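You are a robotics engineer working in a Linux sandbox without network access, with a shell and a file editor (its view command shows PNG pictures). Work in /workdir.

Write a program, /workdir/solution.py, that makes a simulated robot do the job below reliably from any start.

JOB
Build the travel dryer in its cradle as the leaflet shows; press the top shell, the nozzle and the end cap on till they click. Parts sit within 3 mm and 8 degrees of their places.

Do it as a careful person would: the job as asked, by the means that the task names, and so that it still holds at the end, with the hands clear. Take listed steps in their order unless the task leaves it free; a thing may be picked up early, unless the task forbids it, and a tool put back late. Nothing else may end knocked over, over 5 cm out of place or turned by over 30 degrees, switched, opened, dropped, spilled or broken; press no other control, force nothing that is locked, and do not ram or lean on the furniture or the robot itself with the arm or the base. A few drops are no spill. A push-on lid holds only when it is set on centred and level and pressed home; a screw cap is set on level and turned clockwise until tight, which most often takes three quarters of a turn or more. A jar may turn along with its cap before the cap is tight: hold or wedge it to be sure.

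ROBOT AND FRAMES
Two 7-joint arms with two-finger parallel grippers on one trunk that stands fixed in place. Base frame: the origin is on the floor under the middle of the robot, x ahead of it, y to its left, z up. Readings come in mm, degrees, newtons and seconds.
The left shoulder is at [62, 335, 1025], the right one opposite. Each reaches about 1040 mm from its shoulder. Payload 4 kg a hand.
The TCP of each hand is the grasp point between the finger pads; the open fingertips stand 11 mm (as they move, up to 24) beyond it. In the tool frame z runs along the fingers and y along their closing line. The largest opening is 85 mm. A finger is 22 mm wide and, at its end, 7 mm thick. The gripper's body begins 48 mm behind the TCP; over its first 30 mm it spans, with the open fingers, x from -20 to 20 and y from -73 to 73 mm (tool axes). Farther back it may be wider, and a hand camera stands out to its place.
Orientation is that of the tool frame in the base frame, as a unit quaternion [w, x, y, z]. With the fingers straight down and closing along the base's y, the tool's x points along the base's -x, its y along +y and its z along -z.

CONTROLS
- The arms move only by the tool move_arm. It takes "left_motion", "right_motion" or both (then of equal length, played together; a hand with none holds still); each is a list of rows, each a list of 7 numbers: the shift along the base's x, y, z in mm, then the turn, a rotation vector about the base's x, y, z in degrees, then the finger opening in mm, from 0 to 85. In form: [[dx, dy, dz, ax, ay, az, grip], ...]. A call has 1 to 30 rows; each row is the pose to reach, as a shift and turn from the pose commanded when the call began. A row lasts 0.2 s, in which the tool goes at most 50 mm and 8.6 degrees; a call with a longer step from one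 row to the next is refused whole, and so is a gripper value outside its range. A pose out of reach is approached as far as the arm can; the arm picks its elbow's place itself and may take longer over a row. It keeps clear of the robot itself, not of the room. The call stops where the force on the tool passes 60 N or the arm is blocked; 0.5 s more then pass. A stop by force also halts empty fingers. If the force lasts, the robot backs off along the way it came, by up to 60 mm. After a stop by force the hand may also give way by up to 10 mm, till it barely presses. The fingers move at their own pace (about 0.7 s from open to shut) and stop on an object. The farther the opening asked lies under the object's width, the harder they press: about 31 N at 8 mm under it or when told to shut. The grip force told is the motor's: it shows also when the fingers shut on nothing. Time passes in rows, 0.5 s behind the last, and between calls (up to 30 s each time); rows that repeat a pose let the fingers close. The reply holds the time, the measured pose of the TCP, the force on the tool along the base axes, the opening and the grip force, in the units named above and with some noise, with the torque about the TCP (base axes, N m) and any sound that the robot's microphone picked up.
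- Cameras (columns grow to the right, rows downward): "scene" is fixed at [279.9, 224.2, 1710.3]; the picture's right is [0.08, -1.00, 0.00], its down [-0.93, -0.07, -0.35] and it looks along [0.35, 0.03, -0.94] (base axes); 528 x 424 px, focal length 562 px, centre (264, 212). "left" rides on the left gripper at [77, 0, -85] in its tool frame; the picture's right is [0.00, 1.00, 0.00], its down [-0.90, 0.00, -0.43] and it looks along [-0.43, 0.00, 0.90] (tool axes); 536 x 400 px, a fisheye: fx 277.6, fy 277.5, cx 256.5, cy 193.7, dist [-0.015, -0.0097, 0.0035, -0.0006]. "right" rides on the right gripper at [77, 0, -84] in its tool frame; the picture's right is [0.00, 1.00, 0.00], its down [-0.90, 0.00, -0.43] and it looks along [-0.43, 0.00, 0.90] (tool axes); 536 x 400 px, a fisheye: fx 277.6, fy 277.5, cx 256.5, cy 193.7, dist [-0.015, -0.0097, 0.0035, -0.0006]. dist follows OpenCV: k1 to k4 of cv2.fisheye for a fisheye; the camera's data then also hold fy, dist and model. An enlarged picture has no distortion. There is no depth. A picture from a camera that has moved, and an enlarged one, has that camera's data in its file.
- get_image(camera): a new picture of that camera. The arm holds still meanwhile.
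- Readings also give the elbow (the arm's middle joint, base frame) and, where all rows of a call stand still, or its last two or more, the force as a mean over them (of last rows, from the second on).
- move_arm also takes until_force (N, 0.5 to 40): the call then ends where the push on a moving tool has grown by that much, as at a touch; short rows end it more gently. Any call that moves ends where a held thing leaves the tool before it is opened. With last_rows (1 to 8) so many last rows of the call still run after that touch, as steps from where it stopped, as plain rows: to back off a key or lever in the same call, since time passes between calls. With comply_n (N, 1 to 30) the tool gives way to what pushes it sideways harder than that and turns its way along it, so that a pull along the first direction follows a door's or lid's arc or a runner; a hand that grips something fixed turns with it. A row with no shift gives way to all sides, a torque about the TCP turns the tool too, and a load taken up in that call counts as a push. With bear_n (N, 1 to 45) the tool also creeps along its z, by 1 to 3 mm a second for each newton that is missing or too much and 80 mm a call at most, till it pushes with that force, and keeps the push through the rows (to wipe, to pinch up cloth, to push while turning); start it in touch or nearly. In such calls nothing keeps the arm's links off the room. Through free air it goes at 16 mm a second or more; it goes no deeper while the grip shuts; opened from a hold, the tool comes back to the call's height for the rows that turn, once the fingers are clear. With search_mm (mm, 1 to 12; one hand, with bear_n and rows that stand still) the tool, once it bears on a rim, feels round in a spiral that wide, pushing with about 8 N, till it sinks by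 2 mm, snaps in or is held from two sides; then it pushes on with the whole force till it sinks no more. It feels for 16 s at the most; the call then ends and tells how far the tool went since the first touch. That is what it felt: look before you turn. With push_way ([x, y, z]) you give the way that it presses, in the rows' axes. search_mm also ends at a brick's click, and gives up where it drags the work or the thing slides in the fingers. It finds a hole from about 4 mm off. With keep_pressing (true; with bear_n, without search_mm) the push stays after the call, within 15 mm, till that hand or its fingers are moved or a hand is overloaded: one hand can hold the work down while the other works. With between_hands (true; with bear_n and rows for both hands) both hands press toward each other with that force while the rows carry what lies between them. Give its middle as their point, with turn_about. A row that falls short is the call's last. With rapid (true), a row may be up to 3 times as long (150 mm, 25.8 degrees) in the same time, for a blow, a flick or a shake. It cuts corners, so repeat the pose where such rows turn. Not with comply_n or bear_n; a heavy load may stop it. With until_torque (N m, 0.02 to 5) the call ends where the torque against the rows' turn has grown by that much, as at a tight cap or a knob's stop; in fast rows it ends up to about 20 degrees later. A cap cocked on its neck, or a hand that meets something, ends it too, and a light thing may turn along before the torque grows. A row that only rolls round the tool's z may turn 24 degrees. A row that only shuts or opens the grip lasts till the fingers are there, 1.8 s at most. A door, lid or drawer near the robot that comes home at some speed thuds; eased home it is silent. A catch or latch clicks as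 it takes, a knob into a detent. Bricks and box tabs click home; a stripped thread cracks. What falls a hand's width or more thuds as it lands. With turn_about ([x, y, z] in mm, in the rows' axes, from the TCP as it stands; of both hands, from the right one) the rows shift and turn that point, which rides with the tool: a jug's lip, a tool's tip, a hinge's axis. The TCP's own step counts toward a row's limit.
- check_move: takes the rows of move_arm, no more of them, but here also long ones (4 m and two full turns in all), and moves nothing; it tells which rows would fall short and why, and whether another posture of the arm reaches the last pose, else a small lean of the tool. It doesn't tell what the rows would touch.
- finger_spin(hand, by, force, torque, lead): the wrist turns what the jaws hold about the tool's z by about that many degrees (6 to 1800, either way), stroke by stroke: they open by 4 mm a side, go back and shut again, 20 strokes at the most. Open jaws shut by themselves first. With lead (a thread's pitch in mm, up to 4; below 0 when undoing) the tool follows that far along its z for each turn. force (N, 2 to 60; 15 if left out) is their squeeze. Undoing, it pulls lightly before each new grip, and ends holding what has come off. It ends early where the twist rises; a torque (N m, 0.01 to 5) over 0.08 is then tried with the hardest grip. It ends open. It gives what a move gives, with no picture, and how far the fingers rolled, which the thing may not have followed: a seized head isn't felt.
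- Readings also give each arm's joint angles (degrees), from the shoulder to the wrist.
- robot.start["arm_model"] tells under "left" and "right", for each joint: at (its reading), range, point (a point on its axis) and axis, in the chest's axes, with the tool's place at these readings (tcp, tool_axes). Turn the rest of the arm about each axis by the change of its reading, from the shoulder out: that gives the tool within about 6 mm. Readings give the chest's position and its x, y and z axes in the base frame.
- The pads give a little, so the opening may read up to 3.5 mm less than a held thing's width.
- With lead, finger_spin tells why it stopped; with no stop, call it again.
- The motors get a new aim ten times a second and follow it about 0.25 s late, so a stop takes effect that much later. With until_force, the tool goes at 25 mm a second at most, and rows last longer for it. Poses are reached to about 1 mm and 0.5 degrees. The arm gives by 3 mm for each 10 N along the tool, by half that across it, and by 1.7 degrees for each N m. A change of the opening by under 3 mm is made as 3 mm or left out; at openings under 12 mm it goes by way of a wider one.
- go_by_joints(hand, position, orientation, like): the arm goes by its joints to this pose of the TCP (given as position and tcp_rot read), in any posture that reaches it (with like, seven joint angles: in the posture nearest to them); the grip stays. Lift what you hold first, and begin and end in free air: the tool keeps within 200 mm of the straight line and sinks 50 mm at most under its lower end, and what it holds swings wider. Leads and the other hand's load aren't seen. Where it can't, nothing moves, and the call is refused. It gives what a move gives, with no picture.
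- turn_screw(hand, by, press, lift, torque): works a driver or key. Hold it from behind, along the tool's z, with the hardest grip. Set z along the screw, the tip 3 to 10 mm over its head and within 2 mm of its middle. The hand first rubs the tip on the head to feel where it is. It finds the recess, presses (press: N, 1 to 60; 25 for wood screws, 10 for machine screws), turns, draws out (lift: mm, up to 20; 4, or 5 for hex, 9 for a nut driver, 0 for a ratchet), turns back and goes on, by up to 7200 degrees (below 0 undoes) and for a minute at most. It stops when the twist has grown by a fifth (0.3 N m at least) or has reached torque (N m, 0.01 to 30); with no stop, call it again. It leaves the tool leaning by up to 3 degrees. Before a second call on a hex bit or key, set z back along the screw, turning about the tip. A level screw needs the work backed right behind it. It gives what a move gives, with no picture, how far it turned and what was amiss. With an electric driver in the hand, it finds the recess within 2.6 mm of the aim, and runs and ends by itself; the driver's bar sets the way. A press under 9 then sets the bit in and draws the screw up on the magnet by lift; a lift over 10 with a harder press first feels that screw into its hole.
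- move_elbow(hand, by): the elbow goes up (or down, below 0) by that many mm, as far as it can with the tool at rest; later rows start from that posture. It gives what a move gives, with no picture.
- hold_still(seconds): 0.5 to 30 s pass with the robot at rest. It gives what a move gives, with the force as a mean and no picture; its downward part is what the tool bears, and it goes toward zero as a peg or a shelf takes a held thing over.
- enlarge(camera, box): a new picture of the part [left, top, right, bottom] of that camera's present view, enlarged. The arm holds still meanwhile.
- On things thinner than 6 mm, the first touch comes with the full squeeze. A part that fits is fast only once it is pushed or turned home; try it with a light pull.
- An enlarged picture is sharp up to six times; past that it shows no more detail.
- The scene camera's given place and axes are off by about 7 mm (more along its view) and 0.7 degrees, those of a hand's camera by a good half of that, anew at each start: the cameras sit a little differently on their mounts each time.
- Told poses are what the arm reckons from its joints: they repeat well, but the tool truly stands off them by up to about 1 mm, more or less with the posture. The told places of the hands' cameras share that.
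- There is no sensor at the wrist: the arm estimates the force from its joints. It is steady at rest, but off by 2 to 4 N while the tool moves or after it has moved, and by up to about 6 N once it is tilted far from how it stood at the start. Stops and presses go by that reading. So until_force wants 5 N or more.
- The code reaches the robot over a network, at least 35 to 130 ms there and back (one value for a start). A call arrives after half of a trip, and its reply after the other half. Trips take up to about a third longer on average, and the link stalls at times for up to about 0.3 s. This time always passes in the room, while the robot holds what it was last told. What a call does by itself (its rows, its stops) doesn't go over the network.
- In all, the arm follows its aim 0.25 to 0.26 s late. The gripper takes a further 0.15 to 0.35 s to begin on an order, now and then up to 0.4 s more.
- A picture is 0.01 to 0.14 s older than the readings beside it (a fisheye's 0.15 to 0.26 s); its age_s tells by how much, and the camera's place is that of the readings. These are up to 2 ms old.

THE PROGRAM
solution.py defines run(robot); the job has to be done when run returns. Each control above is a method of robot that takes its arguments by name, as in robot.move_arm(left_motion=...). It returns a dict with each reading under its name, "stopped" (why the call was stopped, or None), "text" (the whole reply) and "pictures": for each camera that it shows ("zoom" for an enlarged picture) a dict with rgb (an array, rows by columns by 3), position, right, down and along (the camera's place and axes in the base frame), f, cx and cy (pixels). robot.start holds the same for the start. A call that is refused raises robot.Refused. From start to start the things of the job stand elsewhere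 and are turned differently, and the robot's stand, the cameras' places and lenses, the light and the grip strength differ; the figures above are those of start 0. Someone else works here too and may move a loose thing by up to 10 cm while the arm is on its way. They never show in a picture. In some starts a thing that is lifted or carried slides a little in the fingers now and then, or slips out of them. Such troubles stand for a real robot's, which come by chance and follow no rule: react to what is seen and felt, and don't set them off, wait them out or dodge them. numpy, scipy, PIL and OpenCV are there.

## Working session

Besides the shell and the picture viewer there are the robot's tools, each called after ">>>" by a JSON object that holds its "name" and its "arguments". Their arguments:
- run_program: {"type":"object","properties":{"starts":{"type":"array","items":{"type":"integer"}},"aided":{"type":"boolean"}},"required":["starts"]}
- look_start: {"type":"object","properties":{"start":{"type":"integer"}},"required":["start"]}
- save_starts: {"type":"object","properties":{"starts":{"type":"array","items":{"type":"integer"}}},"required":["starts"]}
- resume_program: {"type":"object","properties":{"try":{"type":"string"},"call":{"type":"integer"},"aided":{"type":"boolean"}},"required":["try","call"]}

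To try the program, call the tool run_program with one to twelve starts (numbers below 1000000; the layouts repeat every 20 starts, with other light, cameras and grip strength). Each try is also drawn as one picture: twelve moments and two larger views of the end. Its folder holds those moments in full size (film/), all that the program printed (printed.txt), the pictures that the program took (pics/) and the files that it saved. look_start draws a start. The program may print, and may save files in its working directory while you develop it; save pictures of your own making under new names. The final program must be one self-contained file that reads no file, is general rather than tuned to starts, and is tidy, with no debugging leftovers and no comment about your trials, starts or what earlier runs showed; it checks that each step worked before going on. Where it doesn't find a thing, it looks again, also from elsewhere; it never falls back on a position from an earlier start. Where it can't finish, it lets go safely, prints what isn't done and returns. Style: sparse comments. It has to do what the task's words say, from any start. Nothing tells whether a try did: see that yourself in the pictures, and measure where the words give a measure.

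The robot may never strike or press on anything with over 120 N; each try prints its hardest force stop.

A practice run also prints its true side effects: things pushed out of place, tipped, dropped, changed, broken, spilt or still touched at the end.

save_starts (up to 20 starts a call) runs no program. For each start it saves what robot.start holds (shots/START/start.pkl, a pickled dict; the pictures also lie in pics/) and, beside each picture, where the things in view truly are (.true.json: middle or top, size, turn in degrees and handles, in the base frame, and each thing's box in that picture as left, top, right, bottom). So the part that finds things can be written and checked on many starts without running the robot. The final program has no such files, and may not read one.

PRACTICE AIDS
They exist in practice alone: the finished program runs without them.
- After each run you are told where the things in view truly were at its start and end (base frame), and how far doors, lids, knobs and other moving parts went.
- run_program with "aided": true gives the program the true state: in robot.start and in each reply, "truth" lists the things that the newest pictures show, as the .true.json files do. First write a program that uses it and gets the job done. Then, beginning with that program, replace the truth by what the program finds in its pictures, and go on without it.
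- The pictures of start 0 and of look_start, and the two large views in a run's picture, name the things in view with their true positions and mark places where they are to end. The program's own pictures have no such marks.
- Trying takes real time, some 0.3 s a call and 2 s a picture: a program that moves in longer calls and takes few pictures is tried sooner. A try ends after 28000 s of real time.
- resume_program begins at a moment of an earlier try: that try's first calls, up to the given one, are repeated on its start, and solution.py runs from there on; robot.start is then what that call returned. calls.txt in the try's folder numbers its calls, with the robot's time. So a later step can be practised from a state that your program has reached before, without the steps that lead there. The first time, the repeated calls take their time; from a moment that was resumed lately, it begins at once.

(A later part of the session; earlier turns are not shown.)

View /workdir/runs/040_start0/film.png

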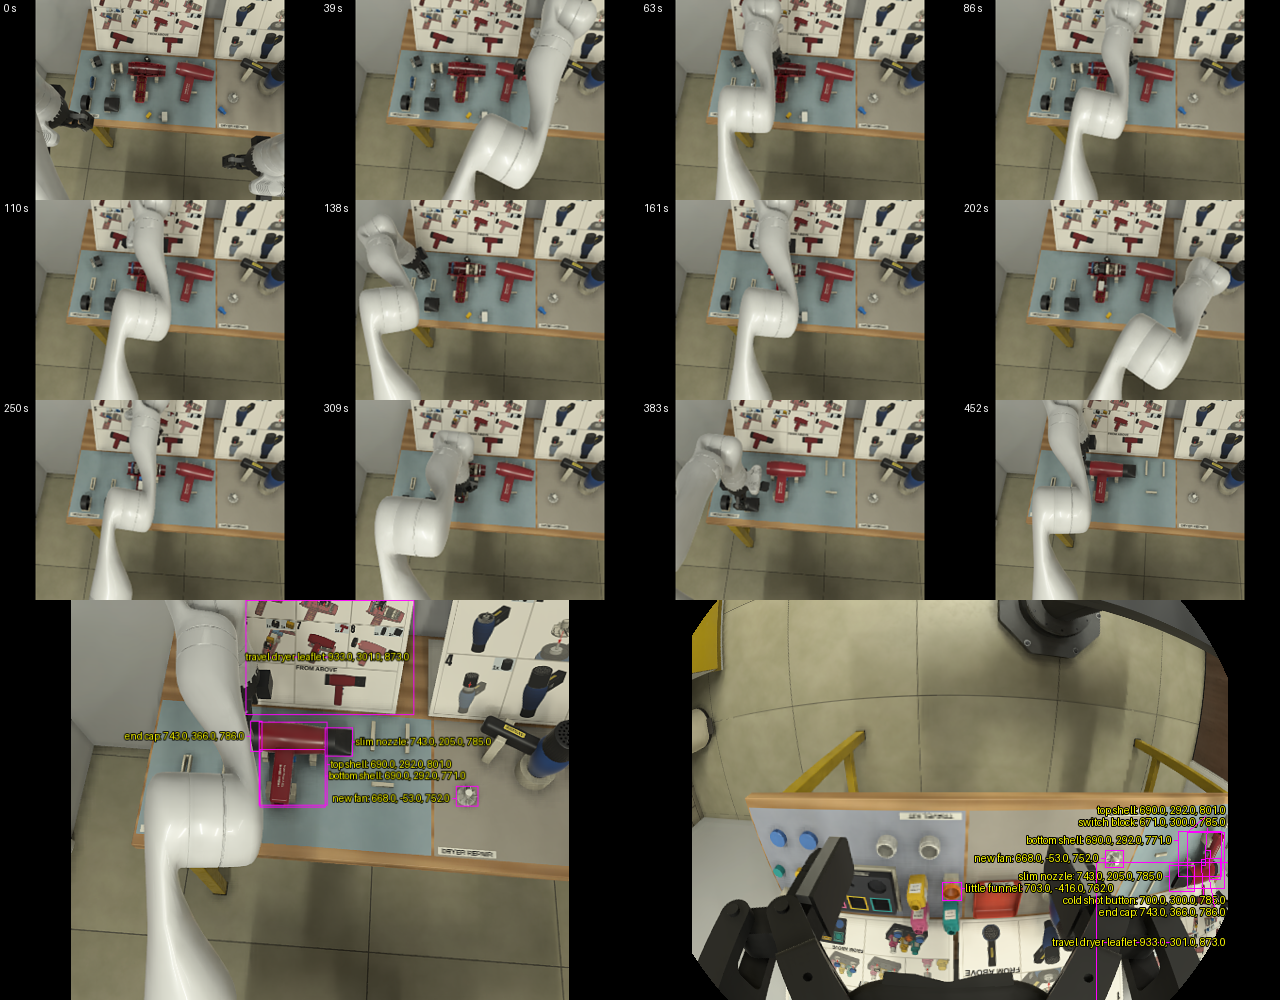

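>>> {"name": "run_program", "arguments": {"starts": [19,3,5,21,22,24,26,27,28,31,34,36], "aided": true}}

```text
start 19: the program ran to its end; ended at 483 s after 380 calls; force stops 0; side effects: none; picture: runs/041_start19/film.png
truly, at the start (base frame, mm): heater middle [763.0, 409.0, 760.0], turned -174.0 degrees; fan motor middle [761.0, 521.0, 760.0], turned -140.0 degrees; mouth grille middle [682.0, 420.0, 761.0], turned 0.0 degrees; intake screen middle [682.0, 500.0, 764.0], turned 0.0 degrees; cold shot button middle [576.0, 327.0, 750.0], turned 91.0 degrees; switch block middle [580.0, 52.0, 750.0], turned 84.0 degrees; capacitor middle [558.0, -28.0, 750.0], turned 180.0 degrees; cord inlet middle [584.0, 100.0, 750.0], turned 126.0 degrees; top shell middle [706.0, 79.0, 763.0], turned 85.0 degrees; slim nozzle middle [596.0, 410.0, 766.0], turned 90.0 degrees; end cap middle [595.0, 511.0, 769.0], turned 180.0 degrees; filter cap middle [728.0, -188.0, 884.0], turned -25.0 degrees; new fan middle [668.0, -53.0, 752.0], turned -90.0 degrees; blow-dryer body middle [749.0, -142.0, 813.0], turned -25.0 degrees
truly, at the end (base frame, mm): heater middle [743.0, 270.0, 786.0], turned -90.0 degrees; fan motor middle [743.0, 318.0, 786.0], turned -95.0 degrees; mouth grille middle [743.0, 239.0, 786.0], turned -125.0 degrees; intake screen middle [743.0, 347.0, 785.0], turned -67.0 degrees; cold shot button middle [700.0, 300.0, 785.0], turned -92.0 degrees; switch block middle [671.0, 300.0, 785.0], turned -90.0 degrees; capacitor middle [642.0, 306.0, 785.0], turned -90.0 degrees; cord inlet middle [618.0, 306.0, 785.0], turned -90.0 degrees; top shell middle [690.0, 292.0, 801.0], turned -90.0 degrees; slim nozzle middle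 [743.0, 206.0, 786.0], turned -134.0 degrees; end cap middle [743.0, 366.0, 786.0], turned 177.0 degrees; bottom shell middle [690.0, 292.0, 771.0], turned -90.0 degrees; travel dryer leaflet middle [931.0, 315.0, 873.0], turned -91.0 degrees; new fan middle [668.0, -53.0, 752.0], turned -90.0 degrees; little funnel middle [703.0, -416.0, 762.0], turned -90.0 degrees

start 3: the program ran to its end; ended at 485 s after 332 calls; force stops 0; side effects: none; picture: runs/041_start3/film.png
truly, at the start (base frame, mm): heater middle [765.0, 425.0, 760.0], turned 152.0 degrees; fan motor middle [830.0, 521.0, 760.0], turned -130.0 degrees; mouth grille middle [682.0, 420.0, 761.0], turned 0.0 degrees; intake screen middle [682.0, 500.0, 764.0], turned 0.0 degrees; cold shot button middle [623.0, 182.0, 750.0], turned -84.0 degrees; switch block middle [568.0, 179.0, 750.0], turned 60.0 degrees; capacitor middle [593.0, 11.0, 750.0], turned -13.0 degrees; cord inlet middle [561.0, 288.0, 750.0], turned 100.0 degrees; top shell middle [730.0, 98.0, 763.0], turned -90.0 degrees; slim nozzle middle [596.0, 410.0, 766.0], turned 90.0 degrees; end cap middle [595.0, 511.0, 769.0], turned 180.0 degrees; bottom shell middle [690.0, 293.0, 771.0], turned -90.0 degrees; filter cap middle [728.0, -188.0, 884.0], turned -25.0 degrees; lint basket middle [728.0, -188.0, 883.0], turned -90.0 degrees
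truly, at the end (base frame, mm): heater middle [743.0, 272.0, 786.0], turned -88.0 degrees; fan motor middle [743.0, 318.0, 786.0], turned -88.0 degrees; mouth grille middle [743.0, 240.0, 786.0], turned 1.0 degrees; intake screen middle [743.0, 347.0, 786.0], turned -163.0 degrees; cold shot button middle [700.0, 300.0, 785.0], turned -89.0 degrees; switch block middle [671.0, 300.0, 785.0], turned -89.0 degrees; capacitor middle [641.0, 306.0, 785.0], turned 90.0 degrees; cord inlet middle [618.0, 307.0, 785.0], turned -90.0 degrees; top shell middle [690.0, 293.0, 801.0], turned -90.0 degrees; slim nozzle middle [743.0, 206.0, 786.0], turned -164.0 degrees; end cap middle [743.0, 366.0, 786.0], turned 178.0 degrees; bottom shell middle [690.0, 292.0, 771.0], turned -90.0 degrees; travel dryer leaflet middle [939.0, 255.0, 873.0], turned -91.0 degrees; new fan middle [668.0, -53.0, 752.0], turned -90.0 degrees; little funnel middle [703.0, -416.0, 762.0], turned -90.0 degrees

start 5: the program ran to its end; ended at 586 s after 472 calls; force stops 0; side effects: none; picture: runs/041_start5/film.png
truly, at the start (base frame, mm): heater middle [794.0, 542.0, 760.0], turned -171.0 degrees; fan motor middle [784.0, 610.0, 760.0], turned -96.0 degrees; mouth grille middle [682.0, 520.0, 761.0], turned 0.0 degrees; intake screen middle [682.0, 600.0, 764.0], turned 0.0 degrees; cold shot button middle [573.0, 418.0, 750.0], turned -72.0 degrees; switch block middle [604.0, 254.0, 750.0], turned 74.0 degrees; capacitor middle [590.0, 100.0, 750.0], turned 131.0 degrees; cord inlet middle [565.0, 197.0, 750.0], turned 96.0 degrees; top shell middle [734.0, 195.0, 763.0], turned -92.0 degrees; slim nozzle middle [596.0, 510.0, 766.0], turned 90.0 degrees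; end cap middle [595.0, 611.0, 769.0], turned 180.0 degrees; new fan middle [668.0, 47.0, 752.0], turned -90.0 degrees; filter cap middle [728.0, -88.0, 884.0], turned -25.0 degrees; blow-dryer body middle [750.0, -42.0, 813.0], turned -25.0 degrees
truly, at the end (base frame, mm): heater middle [743.0, 371.0, 786.0], turned -73.0 degrees; fan motor middle [743.0, 422.0, 785.0], turned -88.0 degrees; mouth grille middle [743.0, 340.0, 786.0], turned -115.0 degrees; intake screen middle [743.0, 447.0, 786.0], turned -88.0 degrees; cold shot button middle [700.0, 400.0, 785.0], turned -90.0 degrees; switch block middle [672.0, 400.0, 785.0], turned -90.0 degrees; capacitor middle [641.0, 406.0, 785.0], turned 90.0 degrees; cord inlet middle [618.0, 407.0, 785.0], turned -91.0 degrees; top shell middle [690.0, 392.0, 801.0], turned -90.0 degrees; slim nozzle middle [743.0, 305.0, 786.0], turned 27.0 degrees; end cap middle [743.0, 466.0, 786.0], turned 178.0 degrees; bottom shell middle [690.0, 392.0, 771.0], turned -90.0 degrees; travel dryer leaflet middle [935.0, 395.0, 873.0], turned -90.0 degrees; new fan middle [668.0, 47.0, 752.0], turned -90.0 degrees
275s capacitor: it slipped from the fingers; trying again
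513s nozzle: it does not click onto the barrel; trying again

start 21: the program ran to its end; ended at 420 s after 304 calls; force stops 0; side effects: none; picture: runs/041_start21/film.png
truly, at the start (base frame, mm): heater middle [756.0, 403.0, 760.0], turned -159.0 degrees; fan motor middle [790.0, 475.0, 760.0], turned -79.0 degrees; mouth grille middle [682.0, 370.0, 761.0], turned 0.0 degrees; intake screen middle [682.0, 450.0, 764.0], turned 0.0 degrees; cold shot button middle [615.0, -79.0, 750.0], turned -176.0 degrees; switch block middle [559.0, 145.0, 750.0], turned 84.0 degrees; capacitor middle [620.0, -14.0, 750.0], turned -62.0 degrees; cord inlet middle [583.0, 62.0, 750.0], turned 150.0 degrees; top shell middle [730.0, 48.0, 763.0], turned -90.0 degrees; slim nozzle middle [596.0, 360.0, 766.0], turned 90.0 degrees; end cap middle [595.0, 461.0, 769.0], turned 180.0 degrees; bottom shell middle [690.0, 243.0, 771.0], turned -90.0 degrees
truly, at the end (base frame, mm): heater middle [743.0, 221.0, 786.0], turned -106.0 degrees; fan motor middle [744.0, 268.0, 786.0], turned -103.0 degrees; mouth grille middle [743.0, 190.0, 786.0], turned -23.0 degrees; intake screen middle [743.0, 297.0, 785.0], turned -15.0 degrees; cold shot button middle [700.0, 250.0, 785.0], turned -90.0 degrees; switch block middle [671.0, 251.0, 785.0], turned -90.0 degrees; capacitor middle [641.0, 257.0, 785.0], turned -90.0 degrees; cord inlet middle [618.0, 257.0, 785.0], turned -91.0 degrees; top shell middle [690.0, 243.0, 801.0], turned -90.0 degrees; slim nozzle middle [743.0, 156.0, 786.0], turned 156.0 degrees; end cap middle [743.0, 316.0, 786.0], turned 179.0 degrees; bottom shell middle [690.0, 243.0, 771.0], turned -90.0 degrees; travel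 dryer leaflet middle [940.0, 261.0, 873.0], turned -91.0 degrees; filter cap middle [728.0, -238.0, 884.0], turned -25.0 degrees; new fan middle [668.0, -103.0, 752.0], turned -90.0 degrees

start 22: the program ran to its end; ended at 488 s after 400 calls; force stops 0; side effects: none; picture: runs/041_start22/film.png
truly, at the start (base frame, mm): heater middle [757.0, 365.0, 760.0], turned 176.0 degrees; fan motor middle [825.0, 482.0, 760.0], turned -107.0 degrees; mouth grille middle [682.0, 370.0, 761.0], turned 0.0 degrees; intake screen middle [682.0, 450.0, 764.0], turned 0.0 degrees; cold shot button middle [579.0, -29.0, 750.0], turned -77.0 degrees; switch block middle [570.0, 87.0, 750.0], turned 125.0 degrees; capacitor middle [554.0, 235.0, 750.0], turned 53.0 degrees; cord inlet middle [818.0, 235.0, 750.0], turned -66.0 degrees; top shell middle [731.0, 69.0, 763.0], turned -86.0 degrees; slim nozzle middle [596.0, 360.0, 766.0], turned 90.0 degrees; end cap middle [595.0, 461.0, 769.0], turned 180.0 degrees; square lotion bottle middle [708.0, -533.0, 779.0], turned -82.0 degrees; little funnel middle [703.0, -466.0, 762.0], turned -90.0 degrees; filter cap middle [728.0, -238.0, 884.0], turned -25.0 degrees; lint basket middle [728.0, -238.0, 883.0], turned -90.0 degrees; square spray bottle middle [788.0, -533.0, 779.0], turned -82.0 degrees
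truly, at the end (base frame, mm): heater middle [743.0, 222.0, 786.0], turned 157.0 degrees; fan motor middle [743.0, 268.0, 786.0], turned -99.0 degrees; intake screen middle [743.0, 298.0, 786.0], turned 0.0 degrees; cold shot button middle [700.0, 250.0, 785.0], turned -91.0 degrees; switch block middle [671.0, 251.0, 785.0], turned -90.0 degrees; capacitor middle [641.0, 257.0, 785.0], turned 90.0 degrees; top shell middle [690.0, 243.0, 801.0], turned -90.0 degrees; slim nozzle middle [743.0, 156.0, 786.0], turned -168.0 degrees; end cap middle [743.0, 316.0, 786.0], turned 180.0 degrees; bottom shell middle [690.0, 243.0, 771.0], turned -90.0 degrees; travel dryer leaflet middle [943.0, 224.0, 873.0], turned -90.0 degrees; filter cap middle [728.0, -238.0, 884.0], turned -25.0 degrees; lint basket middle [728.0, -238.0, 883.0], turned -90.0 degrees; new fan middle [668.0, -103.0, 752.0], turned -90.0 degrees

start 24: the program ran to its end; ended at 545 s after 375 calls; force stops 0; side effects: none; picture: runs/041_start24/film.png
truly, at the start (base frame, mm): heater middle [781.0, 482.0, 760.0], turned 179.0 degrees; fan motor middle [836.0, 578.0, 760.0], turned -118.0 degrees; mouth grille middle [682.0, 470.0, 761.0], turned 0.0 degrees; intake screen middle [682.0, 550.0, 764.0], turned 0.0 degrees; cold shot button middle [683.0, 255.0, 750.0], turned -94.0 degrees; switch block middle [577.0, 178.0, 750.0], turned -156.0 degrees; capacitor middle [613.0, 116.0, 750.0], turned 12.0 degrees; cord inlet middle [559.0, 314.0, 750.0], turned 19.0 degrees; top shell middle [730.0, 148.0, 763.0], turned -90.0 degrees; slim nozzle middle [596.0, 460.0, 766.0], turned 90.0 degrees; end cap middle [595.0, 561.0, 769.0], turned 180.0 degrees;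 square lotion bottle middle [708.0, -433.0, 779.0], turned -82.0 degrees; little funnel middle [703.0, -366.0, 762.0], turned -90.0 degrees; kit caddy middle [738.0, -571.0, 754.0], turned -90.0 degrees; square spray bottle middle [788.0, -433.0, 779.0], turned -82.0 degrees; square shampoo bottle middle [788.0, -366.0, 779.0], turned -82.0 degrees
truly, at the end (base frame, mm): heater middle [743.0, 321.0, 786.0], turned -104.0 degrees; fan motor middle [743.0, 368.0, 786.0], turned -99.0 degrees; mouth grille middle [743.0, 289.0, 786.0], turned -2.0 degrees; intake screen middle [743.0, 397.0, 786.0], turned -6.0 degrees; cold shot button middle [700.0, 350.0, 785.0], turned -90.0 degrees; switch block middle [671.0, 350.0, 785.0], turned -90.0 degrees; capacitor middle [642.0, 356.0, 785.0], turned 90.0 degrees; cord inlet middle [618.0, 356.0, 785.0], turned -90.0 degrees; top shell middle [690.0, 342.0, 801.0], turned -90.0 degrees; slim nozzle middle [744.0, 255.0, 787.0], turned -169.0 degrees; end cap middle [743.0, 416.0, 786.0], turned 179.0 degrees; bottom shell middle [690.0, 342.0, 771.0], turned -90.0 degrees; travel dryer leaflet middle [934.0, 325.0, 873.0], turned -91.0 degrees; new fan middle [668.0, -3.0, 752.0], turned -90.0 degrees; square lotion bottle middle [708.0, -433.0, 779.0], turned -82.0 degrees

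start 26: the program ran to its end; ended at 438 s after 344 calls; force stops 0; side effects: none; picture: runs/041_start26/film.png
truly, at the start (base frame, mm): heater middle [776.0, 420.0, 760.0], turned -174.0 degrees; fan motor middle [789.0, 495.0, 760.0], turned -135.0 degrees; mouth grille middle [682.0, 420.0, 761.0], turned 0.0 degrees; intake screen middle [682.0, 500.0, 764.0], turned 0.0 degrees; cold shot button middle [562.0, 160.0, 750.0], turned 40.0 degrees; switch block middle [552.0, 91.0, 750.0], turned 113.0 degrees; capacitor middle [604.0, 107.0, 750.0], turned -20.0 degrees; cord inlet middle [605.0, 37.0, 750.0], turned 83.0 degrees; top shell middle [730.0, 98.0, 763.0], turned -90.0 degrees; slim nozzle middle [596.0, 410.0, 766.0], turned 90.0 degrees; end cap middle [595.0, 511.0, 769.0], turned 180.0 degrees; bottom shell middle [690.0, 293.0, 771.0], turned -90.0 degrees; filter cap middle [728.0, -188.0, 884.0], turned -25.0 degrees; lint basket middle [728.0, -188.0, 883.0], turned -90.0 degrees; new fan middle [668.0, -53.0, 752.0], turned -90.0 degrees
truly, at the end (base frame, mm): heater middle [743.0, 271.0, 786.0], turned -100.0 degrees; fan motor middle [743.0, 318.0, 786.0], turned -96.0 degrees; mouth grille middle [743.0, 239.0, 786.0], turned -46.0 degrees; intake screen middle [743.0, 346.0, 786.0], turned 0.0 degrees; cold shot button middle [700.0, 300.0, 785.0], turned -89.0 degrees; switch block middle [671.0, 300.0, 785.0], turned -90.0 degrees; capacitor middle [641.0, 307.0, 785.0], turned -91.0 degrees; cord inlet middle [619.0, 307.0, 785.0], turned -90.0 degrees; top shell middle [690.0, 292.0, 801.0], turned -90.0 degrees; slim nozzle middle [743.0, 205.0, 786.0], turned 153.0 degrees; end cap middle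 [743.0, 366.0, 786.0], turned 177.0 degrees; bottom shell middle [690.0, 292.0, 771.0], turned -90.0 degrees; travel dryer leaflet middle [938.0, 335.0, 873.0], turned -92.0 degrees; new fan middle [668.0, -53.0, 752.0], turned -90.0 degrees; little funnel middle [703.0, -416.0, 762.0], turned -90.0 degrees

start 27: the program ran to its end; ended at 445 s after 335 calls; force stops 0; side effects: none; picture: runs/041_start27/film.png
truly, at the start (base frame, mm): heater middle [775.0, 369.0, 760.0], turned 169.0 degrees; fan motor middle [752.0, 445.0, 760.0], turned -117.0 degrees; mouth grille middle [682.0, 370.0, 761.0], turned 0.0 degrees; intake screen middle [682.0, 450.0, 764.0], turned 0.0 degrees; cold shot button middle [543.0, 254.0, 750.0], turned 90.0 degrees; switch block middle [567.0, 71.0, 750.0], turned -127.0 degrees; capacitor middle [577.0, 281.0, 750.0], turned 67.0 degrees; cord inlet middle [614.0, -78.0, 750.0], turned 40.0 degrees; top shell middle [703.0, 73.0, 759.0], turned -92.0 degrees; slim nozzle middle [596.0, 360.0, 766.0], turned 90.0 degrees; end cap middle [595.0, 461.0, 769.0], turned 180.0 degrees; bottom shell middle [690.0, 243.0, 771.0], turned -90.0 degrees
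truly, at the end (base frame, mm): heater middle [743.0, 221.0, 786.0], turned -87.0 degrees; fan motor middle [744.0, 268.0, 786.0], turned -87.0 degrees; mouth grille middle [743.0, 189.0, 786.0], turned -3.0 degrees; intake screen middle [743.0, 296.0, 786.0], turned -30.0 degrees; cold shot button middle [700.0, 250.0, 785.0], turned -90.0 degrees; switch block middle [671.0, 250.0, 785.0], turned -90.0 degrees; capacitor middle [642.0, 256.0, 785.0], turned 89.0 degrees; cord inlet middle [618.0, 257.0, 785.0], turned -90.0 degrees; top shell middle [690.0, 242.0, 801.0], turned -90.0 degrees; slim nozzle middle [743.0, 156.0, 786.0], turned 176.0 degrees; end cap middle [743.0, 316.0, 786.0], turned 179.0 degrees; bottom shell middle [690.0, 242.0, 771.0], turned -90.0 degrees; travel dryer leaflet middle [935.0, 245.0, 873.0], turned -90.0 degrees; filter cap middle [728.0, -238.0, 884.0], turned -25.0 degrees; new fan middle [668.0, -103.0, 752.0], turned -90.0 degrees
274s top shell: it slipped from the fingers; trying again

start 28: the program ran to its end; ended at 428 s after 326 calls; force stops 0; side effects: none; picture: runs/041_start28/film.png
truly, at the start (base frame, mm): heater middle [764.0, 365.0, 760.0], turned 162.0 degrees; fan motor middle [776.0, 487.0, 760.0], turned -103.0 degrees; mouth grille middle [682.0, 370.0, 761.0], turned 0.0 degrees; intake screen middle [682.0, 450.0, 764.0], turned 0.0 degrees; cold shot button middle [811.0, 300.0, 750.0], turned 79.0 degrees; switch block middle [687.0, 408.0, 750.0], turned 50.0 degrees; capacitor middle [540.0, 218.0, 750.0], turned -166.0 degrees; cord inlet middle [575.0, -1.0, 750.0], turned -68.0 degrees; top shell middle [706.0, 38.0, 763.0], turned -97.0 degrees; slim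 nozzle middle [596.0, 360.0, 766.0], turned 90.0 degrees; end cap middle [595.0, 461.0, 769.0], turned 180.0 degrees; bottom shell middle [690.0, 243.0, 771.0], turned -90.0 degrees; new fan middle [668.0, -103.0, 752.0], turned -90.0 degrees
truly, at the end (base frame, mm): heater middle [744.0, 221.0, 786.0], turned -98.0 degrees; fan motor middle [743.0, 268.0, 786.0], turned -93.0 degrees; mouth grille middle [743.0, 189.0, 786.0], turned -3.0 degrees; intake screen middle [743.0, 297.0, 786.0], turned -21.0 degrees; cold shot button middle [700.0, 250.0, 785.0], turned -90.0 degrees; switch block middle [671.0, 250.0, 785.0], turned -90.0 degrees; capacitor middle [641.0, 256.0, 785.0], turned -90.0 degrees; cord inlet middle [619.0, 257.0, 785.0], turned -90.0 degrees; top shell middle [690.0, 242.0, 801.0], turned -90.0 degrees; slim nozzle middle [744.0, 155.0, 787.0], turned -102.0 degrees; end cap middle [743.0, 316.0, 786.0], turned 178.0 degrees; bottom shell middle [690.0, 242.0, 771.0], turned -90.0 degrees; travel dryer leaflet middle [938.0, 205.0, 873.0], turned -89.0 degrees; filter cap middle [728.0, -238.0, 884.0], turned -25.0 degrees; new fan middle [668.0, -103.0, 752.0], turned -90.0 degrees

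start 31: the program ran to its end; ended at 548 s after 352 calls; force stops 0; side effects: none; picture: runs/041_start31/film.png
truly, at the start (base frame, mm): heater middle [791.0, 440.0, 760.0], turned 154.0 degrees; fan motor middle [754.0, 515.0, 760.0], turned -95.0 degrees; mouth grille middle [682.0, 420.0, 761.0], turned 0.0 degrees; intake screen middle [682.0, 500.0, 764.0], turned 0.0 degrees; cold shot button middle [608.0, 114.0, 750.0], turned 62.0 degrees; switch block middle [589.0, 179.0, 750.0], turned -169.0 degrees; capacitor middle [572.0, 332.0, 750.0], turned -86.0 degrees; cord inlet middle [577.0, 58.0, 750.0], turned 46.0 degrees; top shell middle [733.0, 107.0, 761.0], turned -4.0 degrees; slim nozzle middle [596.0, 410.0, 766.0], turned 90.0 degrees; end cap middle [595.0, 511.0, 769.0], turned 180.0 degrees; bottom shell middle [690.0, 293.0, 771.0], turned -90.0 degrees; filter cap middle [728.0, -188.0, 884.0], turned -25.0 degrees
truly, at the end (base frame, mm): heater middle [744.0, 272.0, 786.0], turned 73.0 degrees; fan motor middle [743.0, 318.0, 786.0], turned 1.0 degrees; mouth grille middle [743.0, 240.0, 786.0], turned 0.0 degrees; intake screen middle [743.0, 347.0, 786.0], turned 2.0 degrees; cold shot button middle [699.0, 301.0, 785.0], turned -90.0 degrees; switch block middle [671.0, 300.0, 785.0], turned -90.0 degrees; capacitor middle [641.0, 307.0, 785.0], turned -90.0 degrees; cord inlet middle [618.0, 307.0, 785.0], turned -91.0 degrees; top shell middle [717.0, 106.0, 755.0], turned -8.0 degrees; slim nozzle middle [596.0, 410.0, 766.0], turned 90.0 degrees; end cap middle [595.0, 511.0, 769.0], turned 180.0 degrees; new fan middle [668.0, -53.0, 752.0], turned -90.0 degrees; bottom shell middle [690.0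, 293.0, 771.0], turned -90.0 degrees; blow-dryer body middle [749.0, -142.0, 813.0], turned -25.0 degrees; filter cap middle [728.0, -188.0, 884.0], turned -25.0 degrees; travel dryer leaflet middle [943.0, 302.0, 873.0], turned -89.0 degrees
321s top shell: the fingers met something on their way down; trying again
351s top shell: the fingers met something on their way down; trying again
383s top shell: the fingers met something on their way down; trying again
416s top shell: the fingers met something on their way down; trying again
468s top shell: the fingers met something on their way down; trying again
518s top shell: the fingers met something on their way down; trying again
546s top shell: the fingers met something on their way down; trying again
546s Giving up: the top shell will not go into its place. Not done: top shell, nozzle, end cap

start 34: the program ran to its end; ended at 412 s after 323 calls; force stops 0; side effects: none; picture: runs/041_start34/film.png
truly, at the start (base frame, mm): heater middle [747.0, 439.0, 760.0], turned -173.0 degrees; fan motor middle [767.0, 526.0, 760.0], turned -134.0 degrees; mouth grille middle [682.0, 420.0, 761.0], turned 0.0 degrees; intake screen middle [682.0, 500.0, 764.0], turned 0.0 degrees; cold shot button middle [553.0, 35.0, 750.0], turned -74.0 degrees; switch block middle [554.0, 231.0, 750.0], turned -173.0 degrees; capacitor middle [801.0, 278.0, 750.0], turned -8.0 degrees; cord inlet middle [600.0, -56.0, 750.0], turned -142.0 degrees; top shell middle [730.0, 102.0, 763.0], turned -94.0 degrees; slim nozzle middle [596.0, 410.0, 766.0], turned 90.0 degrees; end cap middle [595.0, 511.0, 769.0], turned 180.0 degrees; new fan middle [668.0, -53.0, 752.0], turned -90.0 degrees; filter cap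 middle [728.0, -188.0, 884.0], turned -25.0 degrees; blow-dryer body middle [749.0, -142.0, 813.0], turned -25.0 degrees
truly, at the end (base frame, mm): heater middle [743.0, 271.0, 786.0], turned -92.0 degrees; fan motor middle [743.0, 318.0, 786.0], turned -91.0 degrees; mouth grille middle [743.0, 239.0, 786.0], turned -179.0 degrees; intake screen middle [743.0, 347.0, 786.0], turned 178.0 degrees; cold shot button middle [700.0, 299.0, 785.0], turned -90.0 degrees; switch block middle [671.0, 299.0, 785.0], turned -90.0 degrees; cord inlet middle [619.0, 306.0, 785.0], turned -90.0 degrees; top shell middle [690.0, 292.0, 801.0], turned -90.0 degrees; slim nozzle middle [743.0, 206.0, 786.0], turned 174.0 degrees; end cap middle [743.0, 366.0, 786.0], turned 178.0 degrees; bottom shell middle [690.0, 292.0, 771.0], turned -90.0 degrees; travel dryer leaflet middle [935.0, 295.0, 873.0], turned -90.0 degrees; new fan middle [668.0, -53.0, 752.0], turned -90.0 degrees; little funnel middle [703.0, -416.0, 762.0], turned -90.0 degrees

start 36: the program ran to its end; ended at 487 s after 405 calls; force stops 0; side effects: none; picture: runs/041_start36/film.png
truly, at the start (base frame, mm): heater middle [776.0, 432.0, 760.0], turned 169.0 degrees; fan motor middle [702.0, 542.0, 760.0], turned -114.0 degrees; mouth grille middle [682.0, 420.0, 761.0], turned 0.0 degrees; intake screen middle [682.0, 500.0, 764.0], turned 0.0 degrees; cold shot button middle [604.0, 101.0, 750.0], turned 122.0 degrees; switch block middle [554.0, 174.0, 750.0], turned 63.0 degrees; capacitor middle [563.0, 57.0, 750.0], turned -112.0 degrees; cord inlet middle [795.0, -10.0, 750.0], turned 140.0 degrees; top shell middle [730.0, 98.0, 763.0], turned -90.0 degrees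; slim nozzle middle [596.0, 410.0, 766.0], turned 90.0 degrees; end cap middle [595.0, 511.0, 769.0], turned 180.0 degrees; bottom shell middle [690.0, 293.0, 771.0], turned -90.0 degrees; filter cap middle [728.0, -188.0, 884.0], turned -25.0 degrees; lint basket middle [728.0, -188.0, 883.0], turned -90.0 degrees
truly, at the end (base frame, mm): heater middle [743.0, 272.0, 786.0], turned 84.0 degrees; fan motor middle [743.0, 319.0, 786.0], turned 74.0 degrees; mouth grille middle [743.0, 240.0, 786.0], turned 0.0 degrees; intake screen middle [743.0, 347.0, 786.0], turned 0.0 degrees; cold shot button middle [661.0, 251.0, 746.0], turned 120.0 degrees; switch block middle [670.0, 301.0, 785.0], turned -90.0 degrees; capacitor middle [563.0, 57.0, 750.0], turned -112.0 degrees; cord inlet middle [795.0, -10.0, 750.0], turned 140.0 degrees; top shell middle [730.0, 98.0, 763.0], turned -90.0 degrees; slim nozzle middle [596.0, 410.0, 766.0], turned 90.0 degrees; end cap middle [595.0, 511.0, 769.0], turned 180.0 degrees; bottom shell middle [690.0, 293.0, 771.0], turned -90.0 degrees; travel dryer leaflet middle [926.0, 288.0, 873.0], turned -89.0 degrees; new fan middle [668.0, -53.0, 752.0], turned -90.0 degrees; blow-dryer body middle [749.0, -142.0, 813.0], turned -25.0 degrees; lint basket middle [728.0, -188.0, 883.0], turned -90.0 degrees
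156s mouth grille: it does not go into its place; trying again
274s cold shot button: it slipped from the fingers; trying again
485s Giving up: the cold shot button will not go into its place. Not done: cold shot button, cord inlet, capacitor, top shell, nozzle, end cap
```

```bash
cd /workdir; for d in runs/041_*; do echo == $d; grep -E "PRINT|!|examine|leads|drag|pressed" $d/log.txt | grep -v "check:" | cut -c1-170; done
```

```text
== runs/041_start19
411s c316 p47   ! None : snap [700.2 307.1 823.7 0.11] 0.00 
411s c316 p47 pressed 32 [-0.37 -0.16 0.17] [-1.0 -0.60 31.5] [snap]
442s c344 p50   ! None : snap [746.1 227.4 804.7 -87.2] 52.4 
476s c374 p53   ! None : snap [742.7 366.0 799.1 90.2] 57.1 
== runs/041_start21
91s c53 p14 mouth grille examine [742.9 189.8 770.0] [0.40 0.30 0.27 0.25] T[742.3 189.8 783.6][-2.2 3.5 -0.45] TRUE [743, 190, 786] -22 89
343s c243 p43   ! None : snap [701.1 255.7 823.1 0.00] 0.00 
343s c243 p43 pressed 32 [0.53 -0.60 -0.43] [-0.10 -1.8 31.3] [snap]
377s c270 p46   ! None : snap [745.7 175.9 804.2 -87.1] 52.4 
413s c298 p49   ! None : snap [743.1 316.0 798.6 90.2] 57.3 
== runs/041_start22
402s c327 p43   ! None : snap [701.7 256.9 823.4 0.23] 0.00 
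402s c327 p43 pressed 32 [0.21 -0.23 -0.13] [-1.9 0.00 31.3] [snap]
430s c352 p46   ! None : snap [746.1 176.2 803.4 -87.5] 52.4 
482s c394 p51   ! None : snap [743.4 316.7 799.7 90.3] 57.2 
== runs/041_start24
147s c99 p20 fan motor leads [0.34] [[622.1 456.0]] TRUE [836, 578, 760] -118 90
155s c103 p22 fan motor examine [703.1 343.0 770.0] [0.35 0.30 0.14 0.01] T[656.9 374.8 760.0][0.00 0.00 169.8] TRUE [836, 578, 760] -118 90
174s c107 p24 fan motor examine [656.9 374.8 770.0] [0.42 0.27] T[667.1 343.8 760.0][0.00 0.00 18.9] TRUE [836, 578, 760] -118 90
184s c111 p26 fan motor examine [622.1 456.0 770.0] [] None TRUE [836, 578, 760] -118 90
206s c119 p30 fan motor leads [0.53 0.27 0.25 0.21] [[838.3 573.2] [670.6 -1.1] [611.0 569.1] [514.4 398.6]]
243s c123 p32 fan motor examine [838.3 573.2 770.0] [0.67 0.25] T[835.8 571.6 760.0][0.00 -0.00 -5.0] TRUE [836, 578, 760] -118 90
474s c310 p57   ! None : snap [701.0 357.0 822.7 -0.23] 0.00 
474s c310 p57 pressed 32 [-0.10 0.68 -0.83] [-1.0 -0.50 31.6] [snap]
503s c338 p60   ! None : snap [745.9 274.4 803.7 -88.1] 52.4 
538s c369 p63   ! None : snap [743.2 415.4 799.3 89.8] 57.2 
== runs/041_start26
301s c240 p42 top shell examine [758.4 105.5 770.0] [0.72 0.52 0.32 0.26] T[784.1 96.6 746.9][-0.40 -1.1 -0.29] TRUE [730, 98, 763] -90 0
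369s c281 p46   ! None : snap [701.4 306.3 822.9 -0.34] 0.00 
369s c281 p46 pressed 32 [-0.14 0.11 -0.63] [-1.0 -0.10 30.8] [snap]
397s c307 p49   ! None : snap [746.3 226.6 803.9 -87.4] 52.5 
432s c338 p52   ! None : snap [743.7 365.3 799.1 89.8] 57.3 
== runs/041_start27
274s c209 p39   ! stopped in row 4 (left hand): the held thing left the tool; the commanded pose is now the measured one  [703.2 86.6 843.4 -2.1] 26.8 
274s c209 p39 PRINT top shell: it slipped from the fingers; trying again
278s c213 p40 top shell leads [0.79 0.40 0.40] [[752.4 67.6] [753.0 68.9] [752.6 68.5]] TRUE [697, 67, 759] -89 3
287s c217 p42 top shell examine [725.7 76.7 770.0] [0.66 0.65] T[751.3 65.9 745.9][-0.78 -3.3 1.5] TRUE [697, 67, 759] -89 3
354s c260 p46   ! None : snap [701.4 256.0 823.1 -0.11] 0.00 
354s c260 p46 pressed 32 [-0.20 0.07 -0.43] [2.0 -0.20 30.8] [snap]
385s c287 p49   ! None : snap [746.1 175.4 804.1 -87.2] 52.5 
439s c329 p54   ! None : snap [743.4 316.1 798.4 90.4] 57.2 
== runs/041_start28
354s c264 p42   ! None : snap [701.7 257.6 823.2 -0.57] 0.00 
354s c264 p42 pressed 32 [0.16 1.1 -0.33] [-1.8 1.1 32.9] [snap]
386s c290 p45   ! None : snap [746.6 176.3 804.4 -87.3] 52.4 
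421s c320 p48   ! None : snap [743.5 317.2 800.1 90.6] 57.2 
== runs/041_start3
105s c70 p17 fan motor leads [0.00] [[515.3 193.5]] TRUE [830, 521, 760] -130 90
113s c74 p19 fan motor examine [703.7 292.8 770.0] [0.36 0.14 0.13 0.11] T[658.1 324.0 760.0][0.00 0.00 169.9] TRUE [830, 521, 760] -130 90
132s c78 p21 fan motor examine [658.1 324.0 770.0] [0.35 0.12] T[661.6 317.6 760.0][-0.00 -0.00 78.4] TRUE [830, 521, 760] -130 90
150s c86 p25 fan motor leads [0.59 0.37 0.32 0.31] [[829.5 513.4] [580.4 515.4] [580.6 515.3] [603.5 513.9]]
188s c90 p27 fan motor examine [829.5 513.4 770.0] [0.69 0.62 0.32] T[828.6 514.3 760.0][0.00 -0.00 -16.8] TRUE [830, 521, 760] -130 90
414s c269 p53   ! None : snap [702.3 306.4 823.4 -0.34] 0.00 
414s c269 p53 pressed 32 [0.24 -0.38 -0.13] [-1.0 -2.0 32.7] [snap]
444s c296 p56   ! None : snap [747.3 226.3 804.9 -87.7] 52.5 
478s c326 p59   ! None : snap [744.0 366.3 799.0 90.3] 57.2 
== runs/041_start31
275s c208 p40 top shell examine [726.9 133.5 770.0] [0.81 0.52 0.44] T[738.5 158.9 747.2][-1.7 -7.0 85.3] TRUE [733, 107, 761] -4 6
282s c213 p41 top shell drag [724.9 134.9 784.1 0.00 0.00 -0.00 0.00] [-37.6 -13.7 0.00]
306s c224 p43 top shell examine [687.3 121.2 770.0] [0.83 0.45] T[724.1 157.0 739.1][-0.53 0.52 82.2] TRUE [717, 106, 755] -8 0
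321s c233 p44 PRINT top shell: the fingers met something on their way down; trying again
334s c241 p47 mouth grille examine [743.4 240.6 770.0] [0.44 0.40 0.38 0.32] T[743.1 239.9 783.7][0.26 3.6 0.74] TRUE [743, 240, 786] 0 90
351s c250 p48 PRINT top shell: the fingers met something on their way down; trying again
364s c258 p51 mouth grille examine [743.6 240.7 770.0] [0.42 0.38 0.33 0.31] T[743.0 240.1 783.7][0.16 3.2 0.30] TRUE [743, 240, 786] 0 90
383s c266 p52 PRINT top shell: the fingers met something on their way down; trying again
396s c274 p55 mouth grille examine [743.5 240.6 770.0] [0.39 0.35 0.33 0.30] T[743.7 240.9 785.1][0.19 2.8 1.7] TRUE [743, 240, 786] 0 90
416s c283 p56 PRINT top shell: the fingers met something on their way down; trying again
429s c291 p59 mouth grille examine [743.5 240.5 770.0] [0.42 0.37 0.34 0.34] T[743.1 239.8 783.6][-0.04 3.2 0.75] TRUE [743, 240, 786] 0 90
453s c300 p62 top shell examine [710.3 134.1 770.0] [0.83 0.61] T[724.0 159.4 740.0][0.34 -1.2 82.1] TRUE [717, 106, 755] -8 0
468s c309 p63 PRINT top shell: the fingers met something on their way down; trying again
481s c317 p66 mouth grille examine [743.6 240.7 770.0] [0.43 0.38 0.31 0.31] T[742.9 240.0 783.8][0.36 3.5 0.71] TRUE [743, 240, 786] 0 90
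503s c326 p69 top shell examine [709.8 134.0 770.0] [0.84 0.61] T[724.0 159.2 740.2][0.30 -1.2 82.1] TRUE [717, 106, 755] -8 0
518s c335 p70 PRINT top shell: the fingers met something on their way down; trying again
530s c343 p73 mouth grille examine [743.7 241.1 770.0] [0.40 0.39 0.31 0.30] T[743.1 240.0 783.8][-0.00 3.1 0.40] TRUE [743, 240, 786] 0 90
546s c350 p74 PRINT top shell: the fingers met something on their way down; trying again
546s c350 p74 PRINT Giving up: the top shell will not go into its place. Not done: top shell, nozzle, end cap
== runs/041_start34
271s c212 p40 top shell examine [758.5 111.3 770.0] [0.76 0.56 0.22] T[783.6 98.9 747.6][-0.22 -0.67 -3.3] TRUE [730, 102, 763] -94 0
342s c260 p44   ! None : snap [701.1 307.8 823.3 0.23] 0.00 
342s c260 p44 pressed 32 [-0.04 0.67 -0.23] [0.80 -1.0 32.5] [snap]
372s c287 p47   ! None : snap [745.9 226.2 805.4 -87.7] 52.4 
405s c317 p50   ! None : snap [743.4 366.4 799.6 90.3] 57.2 
== runs/041_start36
156s c120 p11 PRINT mouth grille: it does not go into its place; trying again
274s c224 p29   ! stopped in row 14 (left hand): the held thing left the tool; the commanded pose is now the measured one  [670.1 240.4 839.7 -44.8] 20.9 
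274s c224 p29 PRINT cold shot button: it slipped from the fingers; trying again
279s c228 p30 cold shot button leads [0.56 0.43 0.42 0.41] [[672.0 252.2] [675.3 253.8] [669.5 262.1] [677.6 257.9]] TRUE [667, 257, 746] 131 90
287s c232 p32 cold shot button examine [670.4 254.2 770.0] [0.73 0.72 0.50] T[671.8 252.9 746.5][104.7 37.1 -104.7] TRUE [667, 257, 746] 131 90
485s c403 p44 PRINT Giving up: the cold shot button will not go into its place. Not done: cold shot button, cord inlet, capacitor, top shell, nozzle, end cap
== runs/041_start5
275s c210 p36   ! stopped in row 8 (left hand): the held thing left the tool; the commanded pose is now the measured one  [626.9 316.6 840.6 11.7] 12.9 
275s c210 p36 PRINT capacitor: it slipped from the fingers; trying again
278s c214 p37 capacitor leads [0.93 0.81 0.54 0.53] [[618.7 268.6] [618.8 268.6] [615.8 272.3] [617.9 267.8]] TRUE [618, 268, 750] 109 0
286s c218 p39 capacitor examine [618.7 268.6 770.0] [0.96 0.83 0.78 0.75] T[618.9 267.7 750.5][0.00 -0.00 19.3] TRUE [618, 268, 750] 109 0
320s c246 p46 mouth grille examine [743.0 340.0 770.0] [0.44 0.41 0.35 0.31] T[743.0 339.4 784.0][-3.0 0.47 0.91] TRUE [743, 340, 786] 1 90
338s c250 p48 cord inlet examine [618.0 407.0 770.0] [0.85 0.74 0.74 0.47] T[617.8 406.9 783.3][0.78 3.4 -1.1] TRUE [618, 407, 785] -91 0
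412s c293 p52   ! None : snap [700.6 406.9 823.3 -0.34] 0.00 
412s c293 p52 pressed 32 [-0.70 0.23 -0.23] [-0.80 -1.1 30.7] [snap]
513s c406 p55 PRINT nozzle: it does not click onto the barrel; trying again
546s c436 p58   ! None : snap [747.1 326.7 803.1 -87.2] 52.2 
579s c466 p61   ! None : snap [743.3 465.1 800.9 89.8] 57.4 
```

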